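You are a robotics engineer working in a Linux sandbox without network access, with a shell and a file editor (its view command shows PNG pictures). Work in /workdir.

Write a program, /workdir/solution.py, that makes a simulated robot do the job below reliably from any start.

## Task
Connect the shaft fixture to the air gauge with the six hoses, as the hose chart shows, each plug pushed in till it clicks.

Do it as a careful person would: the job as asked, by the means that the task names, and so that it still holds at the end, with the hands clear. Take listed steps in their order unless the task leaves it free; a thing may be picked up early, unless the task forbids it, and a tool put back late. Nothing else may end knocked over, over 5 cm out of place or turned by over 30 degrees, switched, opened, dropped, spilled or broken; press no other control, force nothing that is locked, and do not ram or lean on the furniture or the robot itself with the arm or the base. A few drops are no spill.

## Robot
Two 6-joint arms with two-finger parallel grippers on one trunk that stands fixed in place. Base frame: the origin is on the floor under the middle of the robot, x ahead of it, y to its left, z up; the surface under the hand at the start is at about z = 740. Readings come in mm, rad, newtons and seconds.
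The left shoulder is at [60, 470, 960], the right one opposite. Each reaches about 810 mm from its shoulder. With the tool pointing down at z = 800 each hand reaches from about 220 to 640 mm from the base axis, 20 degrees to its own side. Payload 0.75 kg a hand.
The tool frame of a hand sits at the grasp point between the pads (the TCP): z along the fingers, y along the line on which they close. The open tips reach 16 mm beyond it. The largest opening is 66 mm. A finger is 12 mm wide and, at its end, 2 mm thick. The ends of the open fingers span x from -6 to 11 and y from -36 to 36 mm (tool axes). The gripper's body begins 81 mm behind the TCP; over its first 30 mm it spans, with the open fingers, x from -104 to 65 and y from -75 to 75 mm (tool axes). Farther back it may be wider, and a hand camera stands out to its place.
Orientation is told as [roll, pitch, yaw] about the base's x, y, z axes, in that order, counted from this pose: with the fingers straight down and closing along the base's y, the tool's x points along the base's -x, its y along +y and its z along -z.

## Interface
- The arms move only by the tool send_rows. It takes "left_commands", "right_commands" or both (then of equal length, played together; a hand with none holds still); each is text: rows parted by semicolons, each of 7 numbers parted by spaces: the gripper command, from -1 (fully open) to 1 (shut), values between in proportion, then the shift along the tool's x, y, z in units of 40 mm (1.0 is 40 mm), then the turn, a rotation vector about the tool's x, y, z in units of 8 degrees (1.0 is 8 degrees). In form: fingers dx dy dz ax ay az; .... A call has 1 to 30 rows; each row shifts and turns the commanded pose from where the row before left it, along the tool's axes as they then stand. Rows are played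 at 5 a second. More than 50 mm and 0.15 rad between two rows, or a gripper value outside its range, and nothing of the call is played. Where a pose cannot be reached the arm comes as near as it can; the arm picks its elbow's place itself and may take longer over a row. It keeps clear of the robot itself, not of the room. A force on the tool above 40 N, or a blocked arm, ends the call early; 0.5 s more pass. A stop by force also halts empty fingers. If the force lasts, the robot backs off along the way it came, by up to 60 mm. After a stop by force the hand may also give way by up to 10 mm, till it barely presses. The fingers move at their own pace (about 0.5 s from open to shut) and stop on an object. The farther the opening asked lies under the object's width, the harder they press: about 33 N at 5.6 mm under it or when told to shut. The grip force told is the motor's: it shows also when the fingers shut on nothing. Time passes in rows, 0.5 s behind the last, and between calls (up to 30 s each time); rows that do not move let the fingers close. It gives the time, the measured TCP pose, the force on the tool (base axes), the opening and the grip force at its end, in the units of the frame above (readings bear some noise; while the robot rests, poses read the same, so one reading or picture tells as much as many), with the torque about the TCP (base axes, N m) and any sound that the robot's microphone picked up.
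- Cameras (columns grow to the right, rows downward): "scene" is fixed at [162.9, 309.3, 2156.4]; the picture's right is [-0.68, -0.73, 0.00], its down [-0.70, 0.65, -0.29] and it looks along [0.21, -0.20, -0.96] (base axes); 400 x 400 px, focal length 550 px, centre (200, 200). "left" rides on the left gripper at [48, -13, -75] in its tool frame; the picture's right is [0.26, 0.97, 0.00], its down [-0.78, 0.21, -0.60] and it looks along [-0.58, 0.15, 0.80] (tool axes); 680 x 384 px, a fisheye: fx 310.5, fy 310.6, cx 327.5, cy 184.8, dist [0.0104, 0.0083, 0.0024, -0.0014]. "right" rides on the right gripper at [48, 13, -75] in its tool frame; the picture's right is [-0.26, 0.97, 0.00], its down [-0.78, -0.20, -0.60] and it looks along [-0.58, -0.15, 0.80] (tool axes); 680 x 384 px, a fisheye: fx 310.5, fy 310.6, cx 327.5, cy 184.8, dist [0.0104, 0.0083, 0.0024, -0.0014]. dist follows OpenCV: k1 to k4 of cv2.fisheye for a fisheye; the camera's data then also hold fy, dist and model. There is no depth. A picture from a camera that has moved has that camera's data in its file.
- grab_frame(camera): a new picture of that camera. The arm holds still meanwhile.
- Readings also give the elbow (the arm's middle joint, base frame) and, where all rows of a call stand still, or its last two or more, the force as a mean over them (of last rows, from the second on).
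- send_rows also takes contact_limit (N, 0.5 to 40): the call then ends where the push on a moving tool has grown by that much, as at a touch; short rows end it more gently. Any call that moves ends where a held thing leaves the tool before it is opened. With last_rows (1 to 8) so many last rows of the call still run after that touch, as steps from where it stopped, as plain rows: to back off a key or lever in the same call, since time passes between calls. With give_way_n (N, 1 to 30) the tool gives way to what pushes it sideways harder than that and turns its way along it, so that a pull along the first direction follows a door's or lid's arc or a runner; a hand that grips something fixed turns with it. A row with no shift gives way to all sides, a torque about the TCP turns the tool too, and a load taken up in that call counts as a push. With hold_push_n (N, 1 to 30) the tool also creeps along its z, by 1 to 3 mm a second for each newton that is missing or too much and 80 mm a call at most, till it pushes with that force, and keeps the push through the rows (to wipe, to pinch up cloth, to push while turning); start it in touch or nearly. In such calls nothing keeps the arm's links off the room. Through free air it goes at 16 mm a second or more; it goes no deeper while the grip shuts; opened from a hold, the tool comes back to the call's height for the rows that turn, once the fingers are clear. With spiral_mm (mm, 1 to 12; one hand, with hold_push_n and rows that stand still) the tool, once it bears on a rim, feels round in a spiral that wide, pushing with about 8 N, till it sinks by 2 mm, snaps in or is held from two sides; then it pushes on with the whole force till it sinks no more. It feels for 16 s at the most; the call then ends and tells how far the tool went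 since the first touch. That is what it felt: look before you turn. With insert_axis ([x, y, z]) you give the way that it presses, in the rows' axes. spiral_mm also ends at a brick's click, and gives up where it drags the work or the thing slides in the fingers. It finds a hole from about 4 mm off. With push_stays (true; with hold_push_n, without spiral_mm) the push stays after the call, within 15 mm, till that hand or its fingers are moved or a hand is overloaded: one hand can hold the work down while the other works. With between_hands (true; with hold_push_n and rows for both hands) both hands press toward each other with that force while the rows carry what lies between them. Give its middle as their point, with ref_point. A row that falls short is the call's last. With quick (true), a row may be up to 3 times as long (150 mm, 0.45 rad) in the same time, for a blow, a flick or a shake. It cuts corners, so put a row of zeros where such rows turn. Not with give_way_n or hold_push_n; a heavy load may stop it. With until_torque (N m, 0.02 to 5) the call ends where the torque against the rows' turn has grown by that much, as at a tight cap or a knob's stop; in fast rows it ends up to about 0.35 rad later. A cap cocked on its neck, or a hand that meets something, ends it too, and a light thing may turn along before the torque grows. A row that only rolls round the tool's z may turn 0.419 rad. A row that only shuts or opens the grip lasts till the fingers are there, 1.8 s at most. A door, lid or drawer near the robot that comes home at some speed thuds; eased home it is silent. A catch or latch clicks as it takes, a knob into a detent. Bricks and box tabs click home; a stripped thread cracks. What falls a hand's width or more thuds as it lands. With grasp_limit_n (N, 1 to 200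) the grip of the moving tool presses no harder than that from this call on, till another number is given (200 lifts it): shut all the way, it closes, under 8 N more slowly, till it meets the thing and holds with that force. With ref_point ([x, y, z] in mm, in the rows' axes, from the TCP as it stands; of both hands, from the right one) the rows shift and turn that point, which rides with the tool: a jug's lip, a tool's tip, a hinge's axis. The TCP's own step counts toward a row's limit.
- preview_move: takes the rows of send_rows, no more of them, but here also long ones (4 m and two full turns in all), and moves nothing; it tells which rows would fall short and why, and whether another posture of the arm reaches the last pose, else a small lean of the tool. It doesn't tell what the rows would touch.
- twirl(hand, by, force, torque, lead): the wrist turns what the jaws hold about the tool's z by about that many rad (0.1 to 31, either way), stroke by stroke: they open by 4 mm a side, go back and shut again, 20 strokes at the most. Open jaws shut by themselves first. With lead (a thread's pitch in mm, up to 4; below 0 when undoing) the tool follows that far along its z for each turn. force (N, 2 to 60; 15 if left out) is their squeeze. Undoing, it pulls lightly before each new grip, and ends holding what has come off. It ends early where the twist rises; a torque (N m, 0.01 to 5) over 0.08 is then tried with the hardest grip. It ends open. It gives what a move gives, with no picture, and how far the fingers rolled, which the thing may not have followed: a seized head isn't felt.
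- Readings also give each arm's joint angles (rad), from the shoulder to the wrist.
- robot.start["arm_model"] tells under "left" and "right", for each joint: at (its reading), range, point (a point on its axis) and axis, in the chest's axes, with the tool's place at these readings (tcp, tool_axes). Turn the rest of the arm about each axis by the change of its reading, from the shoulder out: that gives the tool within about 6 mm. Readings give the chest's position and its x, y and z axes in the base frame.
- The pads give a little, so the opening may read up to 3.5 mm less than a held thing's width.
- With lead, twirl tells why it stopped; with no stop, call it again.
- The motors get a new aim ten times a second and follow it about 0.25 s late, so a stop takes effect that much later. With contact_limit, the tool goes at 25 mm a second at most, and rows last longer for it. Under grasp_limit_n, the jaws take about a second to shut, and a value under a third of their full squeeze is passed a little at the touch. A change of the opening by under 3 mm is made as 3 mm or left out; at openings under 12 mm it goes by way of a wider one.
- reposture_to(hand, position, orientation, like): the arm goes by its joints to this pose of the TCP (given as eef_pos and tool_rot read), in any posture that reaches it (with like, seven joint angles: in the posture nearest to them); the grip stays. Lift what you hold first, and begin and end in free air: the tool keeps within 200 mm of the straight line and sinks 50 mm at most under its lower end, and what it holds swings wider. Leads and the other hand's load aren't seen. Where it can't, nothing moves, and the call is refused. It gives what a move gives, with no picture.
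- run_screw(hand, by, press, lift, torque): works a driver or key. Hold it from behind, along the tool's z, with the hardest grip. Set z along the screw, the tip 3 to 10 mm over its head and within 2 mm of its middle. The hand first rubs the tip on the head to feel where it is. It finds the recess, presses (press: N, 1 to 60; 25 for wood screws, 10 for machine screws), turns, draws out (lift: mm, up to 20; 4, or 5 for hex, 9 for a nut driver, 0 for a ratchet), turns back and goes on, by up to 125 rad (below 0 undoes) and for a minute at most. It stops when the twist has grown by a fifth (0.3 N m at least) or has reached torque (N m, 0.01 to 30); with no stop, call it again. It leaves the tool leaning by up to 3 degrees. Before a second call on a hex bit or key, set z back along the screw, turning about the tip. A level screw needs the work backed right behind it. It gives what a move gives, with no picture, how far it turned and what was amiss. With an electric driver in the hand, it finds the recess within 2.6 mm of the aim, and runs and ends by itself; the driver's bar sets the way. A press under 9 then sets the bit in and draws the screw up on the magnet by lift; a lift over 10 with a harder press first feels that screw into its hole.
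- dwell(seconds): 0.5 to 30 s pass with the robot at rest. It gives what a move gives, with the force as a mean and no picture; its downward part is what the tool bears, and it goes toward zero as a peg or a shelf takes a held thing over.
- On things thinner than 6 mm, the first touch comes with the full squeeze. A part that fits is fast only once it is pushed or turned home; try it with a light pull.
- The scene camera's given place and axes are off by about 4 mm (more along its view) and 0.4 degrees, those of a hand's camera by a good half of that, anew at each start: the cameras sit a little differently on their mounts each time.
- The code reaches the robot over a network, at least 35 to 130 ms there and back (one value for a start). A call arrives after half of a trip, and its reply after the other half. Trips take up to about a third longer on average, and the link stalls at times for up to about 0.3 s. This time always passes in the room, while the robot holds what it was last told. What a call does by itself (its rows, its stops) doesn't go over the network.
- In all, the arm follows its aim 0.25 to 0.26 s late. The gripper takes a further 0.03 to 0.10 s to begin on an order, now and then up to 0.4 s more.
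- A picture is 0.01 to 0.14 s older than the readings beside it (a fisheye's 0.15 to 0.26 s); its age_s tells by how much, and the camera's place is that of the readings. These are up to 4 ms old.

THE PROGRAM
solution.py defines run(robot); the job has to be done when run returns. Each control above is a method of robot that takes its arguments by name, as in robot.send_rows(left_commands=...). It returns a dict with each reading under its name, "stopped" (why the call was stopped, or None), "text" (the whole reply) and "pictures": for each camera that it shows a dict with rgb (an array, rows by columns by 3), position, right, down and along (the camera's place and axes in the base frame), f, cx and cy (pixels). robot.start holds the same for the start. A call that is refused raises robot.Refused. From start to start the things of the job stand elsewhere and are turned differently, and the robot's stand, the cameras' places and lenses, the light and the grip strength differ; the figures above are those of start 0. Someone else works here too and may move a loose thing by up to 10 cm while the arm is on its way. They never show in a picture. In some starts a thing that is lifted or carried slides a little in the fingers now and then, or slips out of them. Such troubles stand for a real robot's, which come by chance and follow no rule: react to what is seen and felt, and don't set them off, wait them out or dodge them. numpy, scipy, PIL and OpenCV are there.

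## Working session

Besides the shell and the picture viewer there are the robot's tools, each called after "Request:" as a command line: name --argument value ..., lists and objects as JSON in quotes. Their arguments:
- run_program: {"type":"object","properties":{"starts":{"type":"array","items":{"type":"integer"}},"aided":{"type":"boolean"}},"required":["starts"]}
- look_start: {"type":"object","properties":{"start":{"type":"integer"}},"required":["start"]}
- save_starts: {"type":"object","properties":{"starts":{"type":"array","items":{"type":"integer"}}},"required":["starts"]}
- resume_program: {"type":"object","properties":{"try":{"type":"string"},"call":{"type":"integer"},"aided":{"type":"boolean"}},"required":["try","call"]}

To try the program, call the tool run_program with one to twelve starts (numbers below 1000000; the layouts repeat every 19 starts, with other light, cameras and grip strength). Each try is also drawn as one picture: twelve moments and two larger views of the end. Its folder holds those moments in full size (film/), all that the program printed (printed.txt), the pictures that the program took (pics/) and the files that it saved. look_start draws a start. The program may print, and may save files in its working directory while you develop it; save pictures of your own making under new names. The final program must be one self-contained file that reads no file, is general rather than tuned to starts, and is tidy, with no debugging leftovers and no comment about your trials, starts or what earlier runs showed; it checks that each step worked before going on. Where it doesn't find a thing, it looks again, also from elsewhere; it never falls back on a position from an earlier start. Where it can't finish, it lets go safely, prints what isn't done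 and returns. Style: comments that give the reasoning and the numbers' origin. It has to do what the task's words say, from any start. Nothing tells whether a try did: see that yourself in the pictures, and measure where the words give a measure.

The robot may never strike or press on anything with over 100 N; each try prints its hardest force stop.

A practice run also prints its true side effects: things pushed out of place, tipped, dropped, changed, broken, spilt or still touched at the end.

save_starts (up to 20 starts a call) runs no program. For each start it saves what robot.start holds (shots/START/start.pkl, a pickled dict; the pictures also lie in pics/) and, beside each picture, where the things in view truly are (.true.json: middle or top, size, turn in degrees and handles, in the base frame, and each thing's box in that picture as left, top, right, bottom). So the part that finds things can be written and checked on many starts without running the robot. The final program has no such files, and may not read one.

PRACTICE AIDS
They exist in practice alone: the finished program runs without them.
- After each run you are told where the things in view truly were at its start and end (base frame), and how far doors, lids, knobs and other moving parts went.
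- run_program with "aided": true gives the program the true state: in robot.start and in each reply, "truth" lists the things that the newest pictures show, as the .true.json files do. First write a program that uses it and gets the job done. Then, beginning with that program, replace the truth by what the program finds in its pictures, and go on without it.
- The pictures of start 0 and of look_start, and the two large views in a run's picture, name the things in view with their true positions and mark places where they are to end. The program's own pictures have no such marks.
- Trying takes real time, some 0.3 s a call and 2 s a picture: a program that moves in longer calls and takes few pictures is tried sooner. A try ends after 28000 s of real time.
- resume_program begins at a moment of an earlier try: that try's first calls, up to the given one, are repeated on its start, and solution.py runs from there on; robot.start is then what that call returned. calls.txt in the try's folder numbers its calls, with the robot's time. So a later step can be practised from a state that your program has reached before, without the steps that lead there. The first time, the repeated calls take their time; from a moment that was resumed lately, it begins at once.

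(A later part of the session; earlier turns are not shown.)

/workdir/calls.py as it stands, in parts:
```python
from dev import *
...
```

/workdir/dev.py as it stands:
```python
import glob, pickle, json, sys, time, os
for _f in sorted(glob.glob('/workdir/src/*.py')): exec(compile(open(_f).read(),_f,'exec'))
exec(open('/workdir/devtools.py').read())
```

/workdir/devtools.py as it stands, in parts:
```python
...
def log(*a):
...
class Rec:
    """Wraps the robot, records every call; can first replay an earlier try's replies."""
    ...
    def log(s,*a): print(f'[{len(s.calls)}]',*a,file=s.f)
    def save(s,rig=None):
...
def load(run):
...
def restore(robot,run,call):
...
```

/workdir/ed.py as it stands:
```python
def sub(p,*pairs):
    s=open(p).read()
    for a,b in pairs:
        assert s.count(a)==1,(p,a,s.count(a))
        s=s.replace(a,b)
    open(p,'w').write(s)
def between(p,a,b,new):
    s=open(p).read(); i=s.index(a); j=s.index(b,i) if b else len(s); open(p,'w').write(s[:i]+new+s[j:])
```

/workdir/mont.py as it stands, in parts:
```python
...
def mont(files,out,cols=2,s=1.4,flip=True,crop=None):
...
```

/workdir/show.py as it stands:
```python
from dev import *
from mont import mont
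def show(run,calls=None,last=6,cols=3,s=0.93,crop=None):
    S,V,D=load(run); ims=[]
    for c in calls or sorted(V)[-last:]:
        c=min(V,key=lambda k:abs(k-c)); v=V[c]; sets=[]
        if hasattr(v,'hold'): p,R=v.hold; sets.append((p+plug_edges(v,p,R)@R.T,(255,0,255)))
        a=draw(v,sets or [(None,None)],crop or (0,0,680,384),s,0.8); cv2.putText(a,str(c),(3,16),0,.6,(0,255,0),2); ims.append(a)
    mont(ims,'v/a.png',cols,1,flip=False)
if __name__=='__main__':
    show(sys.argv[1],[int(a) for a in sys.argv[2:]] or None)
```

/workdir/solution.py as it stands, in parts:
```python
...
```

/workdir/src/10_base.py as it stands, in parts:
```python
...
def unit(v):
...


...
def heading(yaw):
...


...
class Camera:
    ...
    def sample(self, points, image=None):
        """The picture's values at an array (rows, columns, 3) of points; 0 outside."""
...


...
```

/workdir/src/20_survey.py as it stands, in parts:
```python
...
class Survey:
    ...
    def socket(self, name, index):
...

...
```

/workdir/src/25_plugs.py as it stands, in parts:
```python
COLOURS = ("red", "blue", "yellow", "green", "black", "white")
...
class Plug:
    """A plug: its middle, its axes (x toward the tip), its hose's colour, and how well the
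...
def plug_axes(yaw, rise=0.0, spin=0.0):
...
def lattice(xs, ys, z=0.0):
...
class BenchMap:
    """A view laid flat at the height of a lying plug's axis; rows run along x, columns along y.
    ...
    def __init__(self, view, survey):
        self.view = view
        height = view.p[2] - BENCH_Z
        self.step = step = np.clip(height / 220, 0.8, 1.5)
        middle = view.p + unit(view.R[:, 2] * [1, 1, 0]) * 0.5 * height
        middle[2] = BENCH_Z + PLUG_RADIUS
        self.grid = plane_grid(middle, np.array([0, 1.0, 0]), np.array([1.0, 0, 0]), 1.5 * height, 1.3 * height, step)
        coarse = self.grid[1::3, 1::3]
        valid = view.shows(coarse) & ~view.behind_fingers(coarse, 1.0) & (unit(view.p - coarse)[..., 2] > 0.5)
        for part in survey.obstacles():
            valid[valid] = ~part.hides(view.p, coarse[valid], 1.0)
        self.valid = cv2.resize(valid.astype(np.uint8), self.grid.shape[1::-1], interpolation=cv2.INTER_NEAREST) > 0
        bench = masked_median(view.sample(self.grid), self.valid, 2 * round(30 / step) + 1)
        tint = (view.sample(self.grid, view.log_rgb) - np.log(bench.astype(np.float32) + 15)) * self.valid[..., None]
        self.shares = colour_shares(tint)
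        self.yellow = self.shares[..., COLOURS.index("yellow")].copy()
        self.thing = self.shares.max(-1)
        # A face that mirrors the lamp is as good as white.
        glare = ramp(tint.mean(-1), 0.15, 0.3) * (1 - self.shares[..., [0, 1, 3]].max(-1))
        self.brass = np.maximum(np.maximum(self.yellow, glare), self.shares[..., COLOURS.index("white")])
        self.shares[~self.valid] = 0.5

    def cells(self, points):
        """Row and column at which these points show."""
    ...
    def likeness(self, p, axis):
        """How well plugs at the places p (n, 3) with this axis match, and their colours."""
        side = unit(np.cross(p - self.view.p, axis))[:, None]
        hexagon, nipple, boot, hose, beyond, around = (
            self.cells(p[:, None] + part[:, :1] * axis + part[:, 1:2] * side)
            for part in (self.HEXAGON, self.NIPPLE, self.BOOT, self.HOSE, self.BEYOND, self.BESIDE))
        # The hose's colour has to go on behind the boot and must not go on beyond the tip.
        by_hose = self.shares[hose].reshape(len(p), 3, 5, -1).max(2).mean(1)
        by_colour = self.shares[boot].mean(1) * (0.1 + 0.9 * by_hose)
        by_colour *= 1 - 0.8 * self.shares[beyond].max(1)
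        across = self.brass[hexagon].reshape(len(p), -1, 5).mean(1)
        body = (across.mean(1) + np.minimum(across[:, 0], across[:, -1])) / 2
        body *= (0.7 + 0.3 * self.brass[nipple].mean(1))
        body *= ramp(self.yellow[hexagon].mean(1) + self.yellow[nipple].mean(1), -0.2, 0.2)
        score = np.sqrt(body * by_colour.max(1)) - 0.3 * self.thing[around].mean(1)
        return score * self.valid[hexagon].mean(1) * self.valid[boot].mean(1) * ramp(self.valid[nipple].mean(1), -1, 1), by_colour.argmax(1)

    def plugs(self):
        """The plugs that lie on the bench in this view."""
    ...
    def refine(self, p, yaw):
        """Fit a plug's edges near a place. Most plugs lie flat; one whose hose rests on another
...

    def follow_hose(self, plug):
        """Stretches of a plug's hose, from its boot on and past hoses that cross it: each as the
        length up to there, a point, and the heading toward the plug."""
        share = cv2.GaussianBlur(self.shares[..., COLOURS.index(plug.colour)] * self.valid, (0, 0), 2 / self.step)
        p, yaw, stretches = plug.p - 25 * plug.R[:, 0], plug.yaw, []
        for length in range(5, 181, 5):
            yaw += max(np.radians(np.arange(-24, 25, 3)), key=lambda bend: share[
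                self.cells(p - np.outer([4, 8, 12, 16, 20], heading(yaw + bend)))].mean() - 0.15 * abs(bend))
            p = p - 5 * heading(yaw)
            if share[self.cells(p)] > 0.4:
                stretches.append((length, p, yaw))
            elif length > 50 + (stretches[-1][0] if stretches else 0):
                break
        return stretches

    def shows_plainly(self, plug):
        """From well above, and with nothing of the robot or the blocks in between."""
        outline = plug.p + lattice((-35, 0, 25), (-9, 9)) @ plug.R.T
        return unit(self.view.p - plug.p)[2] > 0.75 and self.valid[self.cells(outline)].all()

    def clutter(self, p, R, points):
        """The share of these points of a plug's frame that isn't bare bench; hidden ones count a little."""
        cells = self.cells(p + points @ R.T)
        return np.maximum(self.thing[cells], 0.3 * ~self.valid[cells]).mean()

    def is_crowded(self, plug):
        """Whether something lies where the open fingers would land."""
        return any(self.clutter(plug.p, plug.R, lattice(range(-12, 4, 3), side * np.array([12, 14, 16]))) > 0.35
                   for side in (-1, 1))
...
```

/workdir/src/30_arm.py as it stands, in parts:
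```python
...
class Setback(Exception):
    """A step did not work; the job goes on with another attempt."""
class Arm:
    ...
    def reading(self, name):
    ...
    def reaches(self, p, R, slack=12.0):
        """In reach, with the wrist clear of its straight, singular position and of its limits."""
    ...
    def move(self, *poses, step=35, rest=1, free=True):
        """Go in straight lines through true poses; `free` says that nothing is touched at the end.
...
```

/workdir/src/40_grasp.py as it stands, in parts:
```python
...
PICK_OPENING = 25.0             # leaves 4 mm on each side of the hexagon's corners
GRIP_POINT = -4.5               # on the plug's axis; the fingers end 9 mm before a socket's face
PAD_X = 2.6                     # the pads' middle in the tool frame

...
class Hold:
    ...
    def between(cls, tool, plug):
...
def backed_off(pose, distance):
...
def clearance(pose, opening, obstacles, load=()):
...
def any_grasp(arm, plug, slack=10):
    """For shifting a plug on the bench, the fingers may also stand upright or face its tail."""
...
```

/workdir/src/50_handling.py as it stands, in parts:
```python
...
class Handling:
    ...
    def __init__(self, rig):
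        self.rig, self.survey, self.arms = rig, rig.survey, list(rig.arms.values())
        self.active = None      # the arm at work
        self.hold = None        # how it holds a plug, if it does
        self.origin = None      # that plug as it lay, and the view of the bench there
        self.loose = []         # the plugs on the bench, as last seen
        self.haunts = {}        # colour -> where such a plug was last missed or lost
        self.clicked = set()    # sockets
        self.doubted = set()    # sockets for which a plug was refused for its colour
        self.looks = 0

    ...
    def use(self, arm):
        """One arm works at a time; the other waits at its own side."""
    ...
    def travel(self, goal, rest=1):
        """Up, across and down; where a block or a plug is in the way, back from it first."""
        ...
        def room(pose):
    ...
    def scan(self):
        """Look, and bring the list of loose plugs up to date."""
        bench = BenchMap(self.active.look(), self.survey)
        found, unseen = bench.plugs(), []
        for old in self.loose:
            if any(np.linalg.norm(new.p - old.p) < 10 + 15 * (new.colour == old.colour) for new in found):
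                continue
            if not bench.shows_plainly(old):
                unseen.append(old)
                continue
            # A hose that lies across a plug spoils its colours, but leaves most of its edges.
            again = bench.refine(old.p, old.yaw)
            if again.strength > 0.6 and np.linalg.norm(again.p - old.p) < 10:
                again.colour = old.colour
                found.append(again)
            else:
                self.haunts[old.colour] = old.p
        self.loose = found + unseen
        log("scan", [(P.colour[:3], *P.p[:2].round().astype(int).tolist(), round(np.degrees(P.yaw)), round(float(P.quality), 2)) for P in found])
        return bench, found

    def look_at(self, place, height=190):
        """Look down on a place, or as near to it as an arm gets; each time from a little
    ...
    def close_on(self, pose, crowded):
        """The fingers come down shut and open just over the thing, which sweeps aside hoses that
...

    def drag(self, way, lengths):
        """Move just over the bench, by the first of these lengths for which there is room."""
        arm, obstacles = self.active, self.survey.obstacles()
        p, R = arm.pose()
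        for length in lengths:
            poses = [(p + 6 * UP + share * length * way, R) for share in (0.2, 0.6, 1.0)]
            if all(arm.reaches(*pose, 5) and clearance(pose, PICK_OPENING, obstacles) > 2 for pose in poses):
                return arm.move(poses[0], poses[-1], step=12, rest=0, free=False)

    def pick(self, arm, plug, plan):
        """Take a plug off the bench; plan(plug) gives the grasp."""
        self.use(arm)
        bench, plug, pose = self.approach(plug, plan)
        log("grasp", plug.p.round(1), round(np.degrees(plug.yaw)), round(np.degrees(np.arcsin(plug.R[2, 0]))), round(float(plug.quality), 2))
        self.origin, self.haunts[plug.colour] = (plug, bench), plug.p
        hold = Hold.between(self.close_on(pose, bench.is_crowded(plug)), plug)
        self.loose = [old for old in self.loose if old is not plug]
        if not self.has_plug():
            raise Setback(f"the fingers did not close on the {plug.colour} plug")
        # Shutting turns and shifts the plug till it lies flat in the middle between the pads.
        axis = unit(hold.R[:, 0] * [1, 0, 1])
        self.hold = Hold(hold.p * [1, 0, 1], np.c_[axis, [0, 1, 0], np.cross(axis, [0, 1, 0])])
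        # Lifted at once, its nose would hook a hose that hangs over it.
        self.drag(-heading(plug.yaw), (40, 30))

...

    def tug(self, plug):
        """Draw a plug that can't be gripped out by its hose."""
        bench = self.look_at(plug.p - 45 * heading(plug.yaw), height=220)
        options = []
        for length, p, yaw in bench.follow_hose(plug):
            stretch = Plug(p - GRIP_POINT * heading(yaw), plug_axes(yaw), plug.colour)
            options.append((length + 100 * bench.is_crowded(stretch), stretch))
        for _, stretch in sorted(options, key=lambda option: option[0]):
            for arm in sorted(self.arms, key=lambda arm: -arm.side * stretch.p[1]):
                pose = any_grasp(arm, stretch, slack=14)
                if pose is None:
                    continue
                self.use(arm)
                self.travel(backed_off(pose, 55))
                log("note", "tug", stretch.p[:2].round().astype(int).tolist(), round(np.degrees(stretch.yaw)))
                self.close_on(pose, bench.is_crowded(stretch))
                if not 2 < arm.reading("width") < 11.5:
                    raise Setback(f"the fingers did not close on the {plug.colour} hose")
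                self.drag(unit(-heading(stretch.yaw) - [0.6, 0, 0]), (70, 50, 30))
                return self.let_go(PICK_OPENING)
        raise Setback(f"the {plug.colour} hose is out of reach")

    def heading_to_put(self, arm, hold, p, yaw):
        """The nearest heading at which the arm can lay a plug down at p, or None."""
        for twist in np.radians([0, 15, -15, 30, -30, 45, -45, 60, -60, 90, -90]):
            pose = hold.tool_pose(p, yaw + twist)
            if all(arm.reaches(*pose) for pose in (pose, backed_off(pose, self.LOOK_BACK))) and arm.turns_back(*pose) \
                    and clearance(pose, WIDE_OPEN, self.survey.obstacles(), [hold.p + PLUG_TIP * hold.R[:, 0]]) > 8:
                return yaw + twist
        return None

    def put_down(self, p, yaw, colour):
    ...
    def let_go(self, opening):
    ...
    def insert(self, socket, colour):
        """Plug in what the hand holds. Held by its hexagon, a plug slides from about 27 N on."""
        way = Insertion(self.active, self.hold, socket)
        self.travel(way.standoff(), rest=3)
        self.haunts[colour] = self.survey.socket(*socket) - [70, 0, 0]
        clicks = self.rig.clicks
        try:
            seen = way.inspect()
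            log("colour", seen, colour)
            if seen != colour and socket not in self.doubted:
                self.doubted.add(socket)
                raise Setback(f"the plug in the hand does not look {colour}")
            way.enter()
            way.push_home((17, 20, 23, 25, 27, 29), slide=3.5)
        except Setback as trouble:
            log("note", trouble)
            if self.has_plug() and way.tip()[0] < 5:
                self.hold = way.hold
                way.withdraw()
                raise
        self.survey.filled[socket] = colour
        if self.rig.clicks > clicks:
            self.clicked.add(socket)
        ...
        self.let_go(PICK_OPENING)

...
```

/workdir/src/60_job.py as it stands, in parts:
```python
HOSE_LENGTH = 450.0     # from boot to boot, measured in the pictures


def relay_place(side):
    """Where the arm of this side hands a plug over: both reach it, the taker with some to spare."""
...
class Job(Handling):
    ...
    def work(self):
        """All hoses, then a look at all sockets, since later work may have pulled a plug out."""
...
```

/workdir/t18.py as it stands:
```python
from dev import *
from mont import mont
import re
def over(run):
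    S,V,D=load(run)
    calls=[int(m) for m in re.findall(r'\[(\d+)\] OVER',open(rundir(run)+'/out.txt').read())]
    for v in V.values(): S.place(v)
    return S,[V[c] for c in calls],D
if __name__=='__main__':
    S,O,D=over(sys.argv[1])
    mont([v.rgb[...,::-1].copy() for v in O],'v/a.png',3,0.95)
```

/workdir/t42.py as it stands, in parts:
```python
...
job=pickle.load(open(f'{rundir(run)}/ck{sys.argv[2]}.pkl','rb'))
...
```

View /workdir/v/a.png

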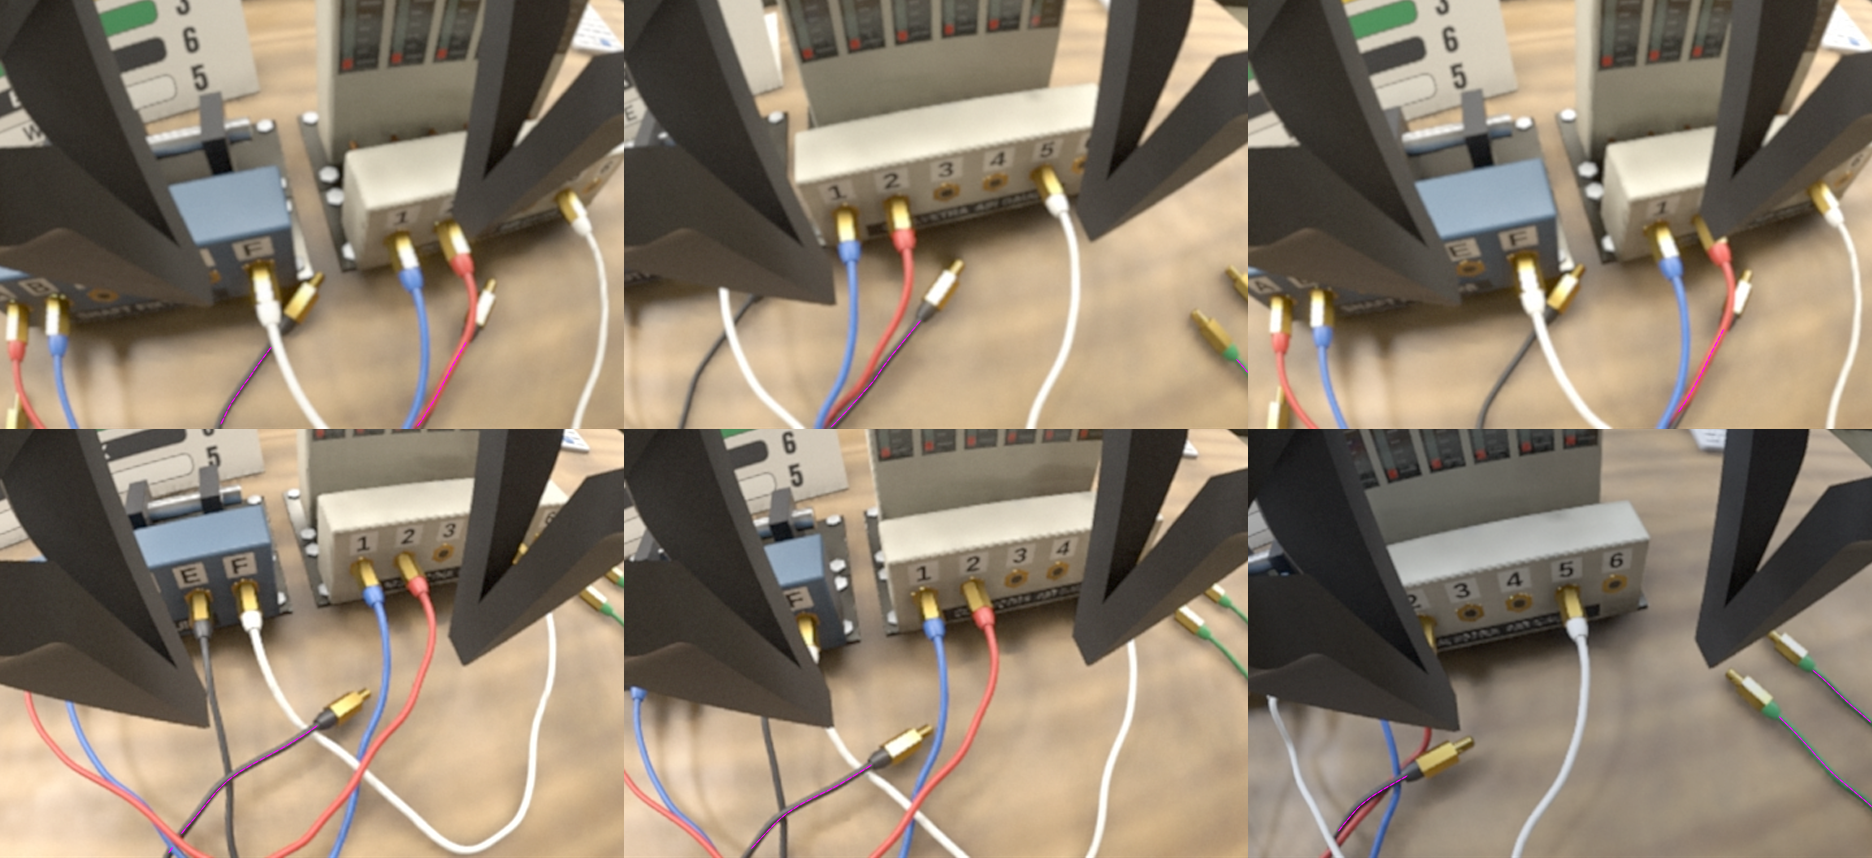

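```bash
cd /workdir && python - <<'E'
from ed import *
sub('src/50_handling.py',("self.doubted = set()    # sockets for which a plug was refused for its colour","self.doubts = []        # a socket for each time that a plug was refused for its colour"),
("""            if seen != colour and socket not in self.doubted:
                self.doubted.add(socket)""","""            if seen != colour and self.doubts.count(socket) < 3:
                self.doubts.append(socket)"""))
E
cat > res.py <<'E'
import sys
run,call,body=sys.argv[1],sys.argv[2],(sys.argv[3] if len(sys.argv)>3 else "job.work()")
open('/workdir/solution.py','w').write(f'''import sys; sys.path.insert(0,'/workdir')
from dev import *
def run(robot):
    robot=Rec(robot); job=restore(robot,'{run}',{call}); rig=job.rig; rig.readings=robot.start
    job.__dict__.setdefault('doubts',[])
    try:
        {body}
    except Exception: log(traceback.format_exc())
    finally: robot.save(rig); print(len(rig.survey.filled),len(job.clicked))
''')
E
python res.py 022_start33 303 "job.connect('black')"
```

```text
(no output)
```

Request:
resume_program --try "022_start33" --call 303

```text
start 33: the program ran to its end; ended at 919 s after 201 calls; force stops 0; side effects: none; picture: runs/024_start33/film.png
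truly, at the start (base frame, mm): red air hose middle [299.0, 1.0, 746.0]; red hose plug middle [401.0, 83.0, 747.0], turned -43.0 degrees; red hose plug middle [427.0, 37.0, 747.0], turned 29.0 degrees; blue air hose middle [282.0, -209.0, 743.0]; blue hose plug middle [403.0, -158.0, 747.0], turned -164.0 degrees; blue hose plug middle [416.0, -213.0, 747.0], turned 176.0 degrees; yellow air hose middle [337.0, 188.0, 743.0]; yellow hose plug middle [469.0, 197.0, 747.0], turned 173.0 degrees; yellow hose plug middle [461.0, 142.0, 747.0], turned 172.0 degrees; green air hose middle [278.0, -446.0, 743.0]; green hose plug middle [389.0, -373.0, 747.0], turned -151.0 degrees; green hose plug middle [409.0, -426.0, 747.0], turned -165.0 degrees; black air hose middle [301.0, -9.0, 744.0]; black hose plug middle [436.0, -17.0, 747.0], turned 159.0 degrees; black hose plug middle [415.0, -72.0, 747.0], turned -3.0 degrees; white air hose middle [357.0, -295.0, 743.0]
truly, at the end (base frame, mm): red air hose middle [421.0, -34.0, 765.0]; red hose plug middle [523.0, 112.0, 785.0], turned -151.0 degrees; red hose plug middle [524.0, -177.0, 785.0], turned -92.0 degrees; blue air hose middle [408.0, -30.0, 764.0]; blue hose plug middle [524.0, 79.0, 785.0], turned 133.0 degrees; blue hose plug middle [524.0, -143.0, 785.0], turned -107.0 degrees; yellow air hose middle [337.0, 188.0, 743.0]; yellow hose plug middle [469.0, 197.0, 747.0], turned 173.0 degrees; yellow hose plug middle [461.0, 142.0, 747.0], turned 172.0 degrees; green air hose middle [278.0, -446.0, 743.0]; green hose plug middle [389.0, -373.0, 747.0], turned -151.0 degrees; green hose plug middle [409.0, -426.0, 747.0], turned -165.0 degrees; black air hose middle [389.0, -42.0, 746.0]; black hose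 plug middle [510.0, 34.0, 747.0], turned 155.0 degrees; black hose plug middle [482.0, -193.0, 747.0], turned -48.0 degrees; white air hose middle [407.0, -170.0, 765.0]
6 6
```

```bash
cd /workdir && python summ.py 024 | cut -c1-260; python res.py 022_start32 400 "job.connect('black')"
```

```text
024_start33

 [0] black: {E [526, -83] -45} {tug [494, -50] -45} rG4.1
 [20] black: {E [517, -58] -113} ! the black hose is out of reach
 [38] black: {E [522, -52] -123} ! the black hose is out of reach
 [56] black: {E [523, -56] -118} ! the black hose is out of reach
 [86] black: {E [522, -61] -122} ! the black hose is out of reach
 [100] black: {E [524, -60] -110} ! the black hose is out of reach
 [114] black: {E [517, -52] -43} {tug [490, -29] -34} rG3.2
 [169] black: {E [516, -16] -24} ! the black plug is not where it was
 [177] black: {E [512, -18] -12} ! the black plug is not where it was
 [184] black: {E [514, -16] -21} {tug [491, -7] -27} lG2.9
```

Request:
resume_program --try "022_start32" --call 400

```text
start 32: the program ran to its end; ended at 765 s after 40 calls; force stops 0; side effects: none; picture: runs/025_start32/film.png
truly, at the start (base frame, mm): red air hose middle [298.0, 108.0, 743.0]; red hose plug middle [427.0, 133.0, 747.0], turned -173.0 degrees; red hose plug middle [426.0, 77.0, 747.0], turned 174.0 degrees; blue air hose middle [307.0, -145.0, 743.0]; blue hose plug middle [439.0, -142.0, 747.0], turned 179.0 degrees; blue hose plug middle [428.0, -197.0, 747.0], turned 165.0 degrees; yellow air hose middle [357.0, 267.0, 743.0]; yellow hose plug middle [488.0, 283.0, 747.0], turned 176.0 degrees; yellow hose plug middle [483.0, 227.0, 747.0], turned 174.0 degrees; green air hose middle [380.0, -447.0, 743.0]; green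 hose plug middle [485.0, -366.0, 747.0], turned -146.0 degrees; green hose plug middle [509.0, -416.0, 747.0], turned -161.0 degrees; black air hose middle [341.0, 1.0, 743.0]; black hose plug middle [470.0, 27.0, 747.0], turned -172.0 degrees; black hose plug middle [469.0, -29.0, 747.0], turned 172.0 degrees; white air hose middle [311.0, -332.0, 743.0]
truly, at the end (base frame, mm): red air hose middle [420.0, -44.0, 774.0]; red hose plug middle [524.0, 112.0, 785.0], turned 97.0 degrees; red hose plug middle [524.0, -177.0, 785.0], turned 90.0 degrees; blue air hose middle [411.0, -51.0, 763.0]; blue hose plug middle [524.0, 78.0, 785.0], turned 130.0 degrees; blue hose plug middle [524.0, -143.0, 785.0], turned 126.0 degrees; yellow air hose middle [357.0, 267.0, 743.0]; yellow hose plug middle [488.0, 283.0, 747.0], turned 176.0 degrees; yellow hose plug middle [483.0, 227.0, 747.0], turned 174.0 degrees; green air hose middle [380.0, -447.0, 743.0]; green hose plug middle [485.0, -366.0, 747.0], turned -146.0 degrees; green hose plug middle [509.0, -416.0, 747.0], turned -161.0 degrees; black air hose middle [440.0, -160.0, 773.0]; black hose plug middle [523.0, -313.0, 785.0], turned -90.0 degrees; black hose plug middle [523.0, -24.0, 785.0], turned -91.0 degrees; white air hose middle [411.0, -180.0, 766.0]
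8 8
```

```bash
cd /workdir && python summ.py 025 | cut -c1-260
```

```text
025_start32

 [0] black: {6 [450, -110] -70} rG12.8 p snap@27 d=16.6 done
```

```bash
cd /workdir && python calls.py 024_start33 13 18 | cut -c1-200; python show.py 024_start33 4 22 38 116 169 190
```

```text
13 r 7 576.8 [481.9, -33.7, 765.7] [ 11. -18. -43.] [-9.3, -8.4, 4.2] [ 0.91  1.05  0.88 -0.38  1.07  1.79] 24.6  
14 r 12 579.8 [480.6, -34.9, 763.8] [ 11. -18. -43.] [-3.8, -2.9, 5.7] [ 0.91  1.05  0.89 -0.38  1.06  1.79] 24.4  
15 r 2 580.9 [480.3, -34.6, 764.1] [ 11. -18. -43.] [-5.1, -4.8, 0.7] [ 0.91  1.05  0.89 -0.38  1.07  1.78] 24.6  
16 r 5 582.7 [481.1, -33.3, 763.9] [ 11. -18. -43.] [2.4, 3.8, 0.6] [ 0.91  1.05  0.89 -0.38  1.06  1.78] 4.1  
17 r 7 584.7 [416.8, -2.3, 765.7] [ 11. -18. -42.] [7.7, 12.2, -3.4] [ 1.03  1.    0.98 -0.39  1.06  1.92] 4.1  
18 r 4 586.3 [416.9, -2.7, 766.2] [ 11. -18. -42.] [3.9, 6.9, -3.2] [ 1.03  1.    0.98 -0.4   1.06  1.92] 25.2  
```

View /workdir/v/a.png

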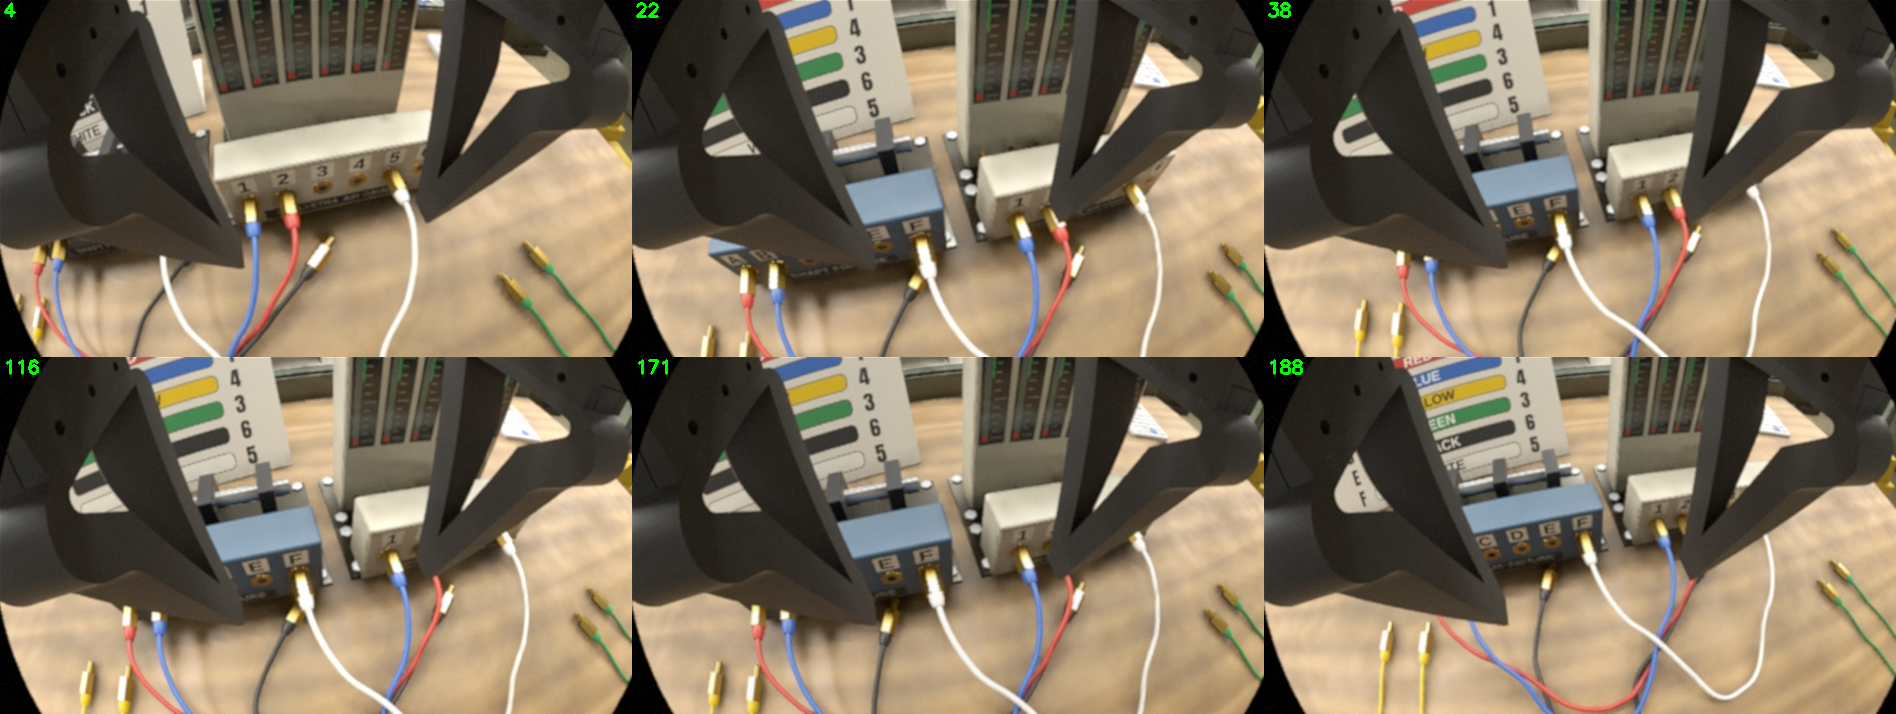

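```bash
cd /workdir && sed -n '/^\[169\] =====/,/^\[184\] =====/p' runs/024_start33/out.txt | cut -c1-200; cp runs/024_start33/ck169.pkl /tmp/; python t42.py 024_start33 169 514,-17,-20 171 175 177 179 182 184 2>&1 | cut -c1-250
```

```text
[169] ===== black
[171] scan [('bla', 516, -16, -24, 0.83), ('gre', 389, -377, 21, 0.82), ('yel', 477, 192, -8, 0.82), ('gre', 408, -429, 20, 0.8), ('red', 486, -198, -48, 0.75), ('yel', 469, 136, -9, 0.75)]
[173] scan [('bla', 484, -199, -49, 0.85), ('gre', 407, -429, 23, 0.79), ('gre', 388, -376, 23, 0.76)]
[173] note E [516, -16] -24
[176] scan []
[176] SETBACK the black plug is not where it was
[177] ===== black
[180] scan [('yel', 477, 192, -9, 0.85), ('bla', 515, -15, -24, 0.84), ('gre', 389, -377, 22, 0.83), ('yel', 468, 137, -10, 0.8), ('gre', 409, -429, 19, 0.78), ('red', 487, -199, -49, 0.73)]
[182] scan [('bla', 484, -199, -49, 0.86), ('bla', 512, -18, -12, 0.83), ('gre', 407, -429, 23, 0.8), ('gre', 388, -377, 20, 0.79)]
[182] note E [512, -18] -12
[184] scan []
[184] SETBACK the black plug is not where it was
[184] ===== black
171 1.1 [('black', [516.0, -15.6, 747.2], -24, 0, 0.68, 0.6)] track ('black', [515.6, -15.6, 747.2], -24, 1, 0.68, 0.61)
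Traceback (most recent call last):
  File "/workdir/t42.py", line 7, in <module>
    v=V[c]; t=time.time(); b=BenchMap(v,job.survey); F=b.plugs(); t=time.time()-t
      ~^^^
KeyError: 175
```

```bash
cd /workdir && python t42.py 024_start33 169 514,-17,-20 176 184 22 2>&1 | cut -c1-250; python - <<'E'
from dev import *
from mont import mont
S,V,D=load('024_start33'); job=pickle.load(open('runs/024_start33/ck169.pkl','rb'))
ims=[cv2.imread('v/a.png')]
v=V[176]; b=BenchMap(v,job.survey); r,c=b.cells(np.array([514,-17,747.])); sl=np.s_[r-70:r+50,c-55:c+55]
T=[v.sample(b.grid)[sl][...,::-1]]+[np.dstack([(255*m[sl]).astype(np.uint8)]*3) for m in (b.valid,b.brass,b.shares[...,4])]
ims.append(np.hstack([cv2.resize(t[::-1,::-1].copy(),None,fx=2,fy=2) for t in T]))
mont(ims,'v/a.png',2,1,flip=False)
E
```

```text
176 0.6 [] track ('black', [515.5, -15.1, 747.2], -23, -1, 0.72, 0.43)
184 0.6 [] track ('black', [515.6, -15.5, 747.0], -24, -1, 0.65, 0.26)
22 1.0 [] track ('red', [517.2, -14.8, 747.1], -22, 0, 0.22, -0.0)
```

View /workdir/v/a.png

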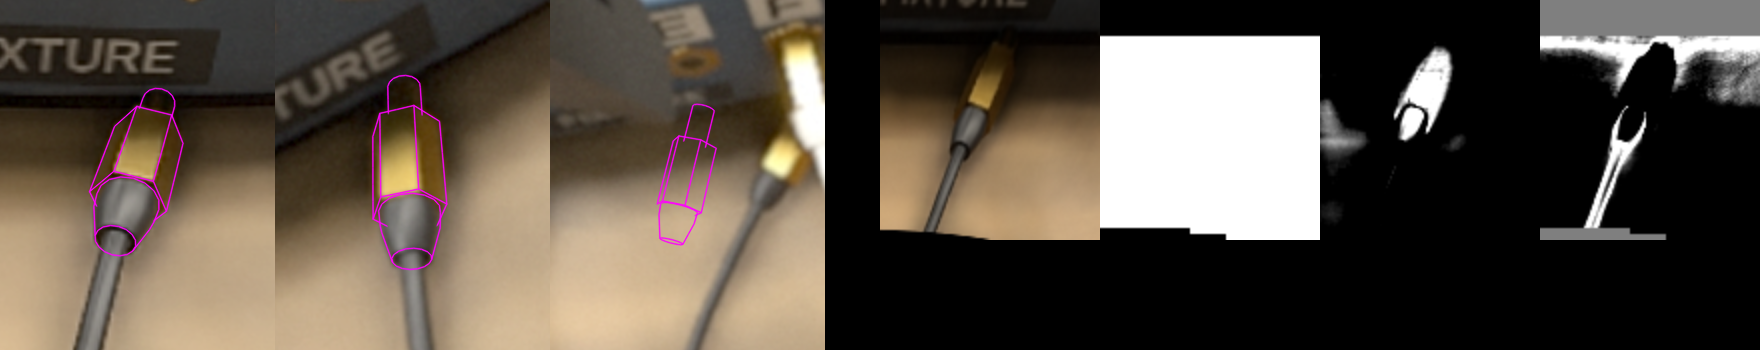

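```bash
cd /workdir && python - <<'E'
from ed import *
between('src/25_plugs.py','    def follow_hose(','    def clutter(','''    def follow_hose(self, plug):
        """Stretches of a plug's hose, from its boot on and past hoses that cross it: each as the
        length up to there, a point, and the heading toward the plug. A half-hidden plug's own
        heading may be misjudged, so the hose is sought all round it."""
        share = cv2.GaussianBlur(self.shares[..., COLOURS.index(plug.colour)] * self.valid, (0, 0), 2 / self.step)

        def follow(yaw):
            p, stretches = plug.p - 25 * heading(yaw), []
            for length in range(5, 181, 5):
                yaw += max(np.radians(np.arange(-24, 25, 3)), key=lambda bend: share[
                    self.cells(p - np.outer([4, 8, 12, 16, 20], heading(yaw + bend)))].mean() - 0.15 * abs(bend))
                p = p - 5 * heading(yaw)
                if share[self.cells(p)] > 0.4:
                    stretches.append((length, p, yaw))
                elif length > 40 + (stretches[-1][0] if stretches else 0):
                    break
            return stretches
        return max((follow(plug.yaw + twist) for twist in np.radians([0, 30, -30, 60, -60, 90, -90])), key=len)

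    def shows(self, plug):
        return self.valid[self.cells(plug.p + self.HEXAGON @ plug.R.T)].all() and np.linalg.norm(self.view.p - plug.p) < 330

    def shows_plainly(self, plug):
        """From well above, and with nothing of the robot or the blocks in between."""
        outline = plug.p + lattice((-35, 0, 25), (-9, 9)) @ plug.R.T
        return unit(self.view.p - plug.p)[2] > 0.75 and self.valid[self.cells(outline)].all()

''')
sub('src/25_plugs.py',("        self.shares[~self.valid] = 0.5\n","        self.shares[~self.valid] = 0.5\n        self.unplugged = [list(survey.filled.values()).count(colour) < 2 for colour in COLOURS]\n"),
("by_colour *= 1 - 0.8 * self.shares[beyond].max(1)","by_colour *= (1 - 0.8 * self.shares[beyond].max(1)) * self.unplugged"))
between('src/50_handling.py','        found, unseen = bench.plugs(), []','        self.loose = found + unseen','''        found, unseen = bench.plugs(), []
        for old in self.loose:
            same = [new for new in found if np.linalg.norm(new.p - old.p) < 10 + 15 * (new.colour == old.colour)]
            if not same and bench.shows(old):
                # A shadow, or a hose across it, spoils a plug's colours but leaves most of its edges.
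                again = bench.refine(old.p, old.yaw)
                if again.strength > 0.6 and np.linalg.norm(again.p - old.p) < 10:
                    again.colour, again.likeness = old.colour, old.likeness
                    found.append(again)
                    continue
            if same and same[0].likeness < old.likeness:
                same[0].colour, same[0].likeness = old.colour, old.likeness
            elif not same and bench.shows_plainly(old):
                self.haunts[old.colour] = old.p
            elif not same:
                unseen.append(old)
''')
between('src/50_handling.py','    def drag(self','    def pick(self','''    def drag(self, shifts):
        """Move just over the bench, by the first of these shifts for which there is room."""
        arm, obstacles = self.active, self.survey.obstacles()
        p, R = arm.pose()
        for shift in shifts:
            poses = [(p + 6 * UP + share * shift, R) for share in (0.2, 0.6, 1.0)]
            if all(arm.reaches(*pose, 5) and clearance(pose, PICK_OPENING, obstacles) > 2 for pose in poses):
                return arm.move(poses[0], poses[-1], step=12, rest=0, free=False)

''')
sub('src/50_handling.py',("self.drag(-heading(plug.yaw), (40, 30))","self.drag(np.outer((-40, -30), heading(plug.yaw)))"))
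between('src/50_handling.py','    def tug(self','    def heading_to_put','''    def tug(self, plug):
        """Draw a plug that can't be gripped out by its hose."""
        bench = self.look_at(plug.p - [45, 0, 0], height=220)
        stretches = [(length, Plug(p - GRIP_POINT * heading(yaw), plug_axes(yaw), plug.colour))
                     for length, p, yaw in bench.follow_hose(plug)]
        for length, stretch in sorted(stretches, key=lambda option: option[0] + 100 * bench.is_crowded(option[1])):
            for arm in sorted(self.arms, key=lambda arm: -arm.side * stretch.p[1]):
                pose = any_grasp(arm, stretch, slack=14)
                if pose is None:
                    continue
                self.use(arm)
                self.travel(backed_off(pose, 55))
                log("note", "tug", stretch.p[:2].round().astype(int).tolist(), round(np.degrees(stretch.yaw)))
                self.close_on(pose, bench.is_crowded(stretch))
                if not 2 < arm.reading("width") < 11.5:
                    raise Setback(f"the fingers did not close on the {plug.colour} hose")
                self.drag(self.tugs(plug, stretch, HOSE_LENGTH - length))
                return self.let_go(PICK_OPENING)
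        raise Setback(f"the {plug.colour} hose is out of reach")

    def tugs(self, plug, stretch, rest):
        """Shifts of a gripped stretch of hose that leave the rest of it slack, the best first.
        The hose may push its plug forward again, so that should not be in line with a plugged socket."""
        mouths = [(self.survey.socket(*socket), colour) for socket, colour in self.survey.filled.items()]
        shifts = [-length * heading(way) for way in np.radians(range(-60, 61, 15)) for length in (100, 70, 40)]
        shifts = [shift for shift in shifts if all(np.linalg.norm(stretch.p + shift - mouth) < rest - 20
                                                   for mouth, colour in mouths if colour == plug.colour)]
        return sorted(shifts, key=lambda shift: 0.3 * shift[0] + 0.1 * shift @ stretch.R[:, 0]
                      - min([45] + [abs(plug.p[1] + shift[1] - mouth[1]) for mouth, _ in mouths]))

''')
sub('src/60_job.py',("HOSE_LENGTH = 450.0     # from boot to boot, measured in the pictures\n\n\n",""))
sub('src/40_grasp.py',("PAD_X = 2.6 ","HOSE_LENGTH = 450.0             # from boot to boot, measured in the pictures\nPAD_X = 2.6 "))
E
python res.py 022_start33 303 "job.connect('black')"
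```

```text
(no output)
```

Request:
resume_program --try "022_start33" --call 303

```text
start 33: the program ran to its end; ended at 895 s after 188 calls; force stops 0; side effects: none; picture: runs/026_start33/film.png
truly, at the start (base frame, mm): red air hose middle [299.0, 1.0, 746.0]; red hose plug middle [401.0, 83.0, 747.0], turned -43.0 degrees; red hose plug middle [427.0, 37.0, 747.0], turned 29.0 degrees; blue air hose middle [282.0, -209.0, 743.0]; blue hose plug middle [403.0, -158.0, 747.0], turned -164.0 degrees; blue hose plug middle [416.0, -213.0, 747.0], turned 176.0 degrees; yellow air hose middle [337.0, 188.0, 743.0]; yellow hose plug middle [469.0, 197.0, 747.0], turned 173.0 degrees; yellow hose plug middle [461.0, 142.0, 747.0], turned 172.0 degrees; green air hose middle [278.0, -446.0, 743.0]; green hose plug middle [389.0, -373.0, 747.0], turned -151.0 degrees; green hose plug middle [409.0, -426.0, 747.0], turned -165.0 degrees; black air hose middle [301.0, -9.0, 744.0]; black hose plug middle [436.0, -17.0, 747.0], turned 159.0 degrees; black hose plug middle [415.0, -72.0, 747.0], turned -3.0 degrees; white air hose middle [357.0, -295.0, 743.0]
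truly, at the end (base frame, mm): red air hose middle [422.0, -32.0, 759.0]; red hose plug middle [523.0, 112.0, 785.0], turned -158.0 degrees; red hose plug middle [524.0, -177.0, 785.0], turned -100.0 degrees; blue air hose middle [408.0, -33.0, 763.0]; blue hose plug middle [524.0, 79.0, 785.0], turned 137.0 degrees; blue hose plug middle [524.0, -143.0, 785.0], turned -110.0 degrees; yellow air hose middle [337.0, 188.0, 743.0]; yellow hose plug middle [469.0, 197.0, 747.0], turned 173.0 degrees; yellow hose plug middle [461.0, 142.0, 747.0], turned 172.0 degrees; green air hose middle [278.0, -446.0, 743.0]; green hose plug middle [389.0, -373.0, 747.0], turned -151.0 degrees; green hose plug middle [409.0, -426.0, 747.0], turned -165.0 degrees; black air hose middle [413.0, -212.0, 759.0]; black hose plug middle [518.0, -204.0, 747.0], turned -54.0 degrees; black hose plug middle [523.0, -313.0, 786.0], turned -68.0 degrees; white air hose middle [407.0, -171.0, 763.0]
7 7
```

```bash
cd /workdir && python summ.py 026 | cut -c1-260; python - <<'E'
from t18 import *
ims=[]
for k in (24,25,26,27,28,29):
    S,O,D=over(f'013_start{k}'); v=O[0] if k%2 else O[6]
    ims.append(v.rgb[::-1,::-1,::-1][0:230,150:560].copy())
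mont(ims,'v/a.png',3,1.4,flip=False)
E
```

```text
026_start33

 [0] black: {E [526, -83] -45} {tug [497, -54] -45} rG3.8
 [18] black: {E [484, -201] -52} rG12.8 {the plug sits badly in the fingers} ! the plug sits badly in the fingers put
 [64] black: {6 [452, -232] -52} rG14.5 p snap@27 d=16.2 done
 [144] black: {E [522, -214] 108} ! the black hose is out of reach
 [164] black: {E [520, -210] 120} ! the black hose is out of reach
 [168] black: {E [519, -209] 122} ! the black hose is out of reach
 [172] black: {E [518, -208] 127} ! the black hose is out of reach
 [176] black: {E [518, -208] 127} ! the black hose is out of reach
 [180] black: {E [519, -208] 127} ! the black hose is out of reach
 [184] black: {E [518, -208] 127} ! the black hose is out of reach
```

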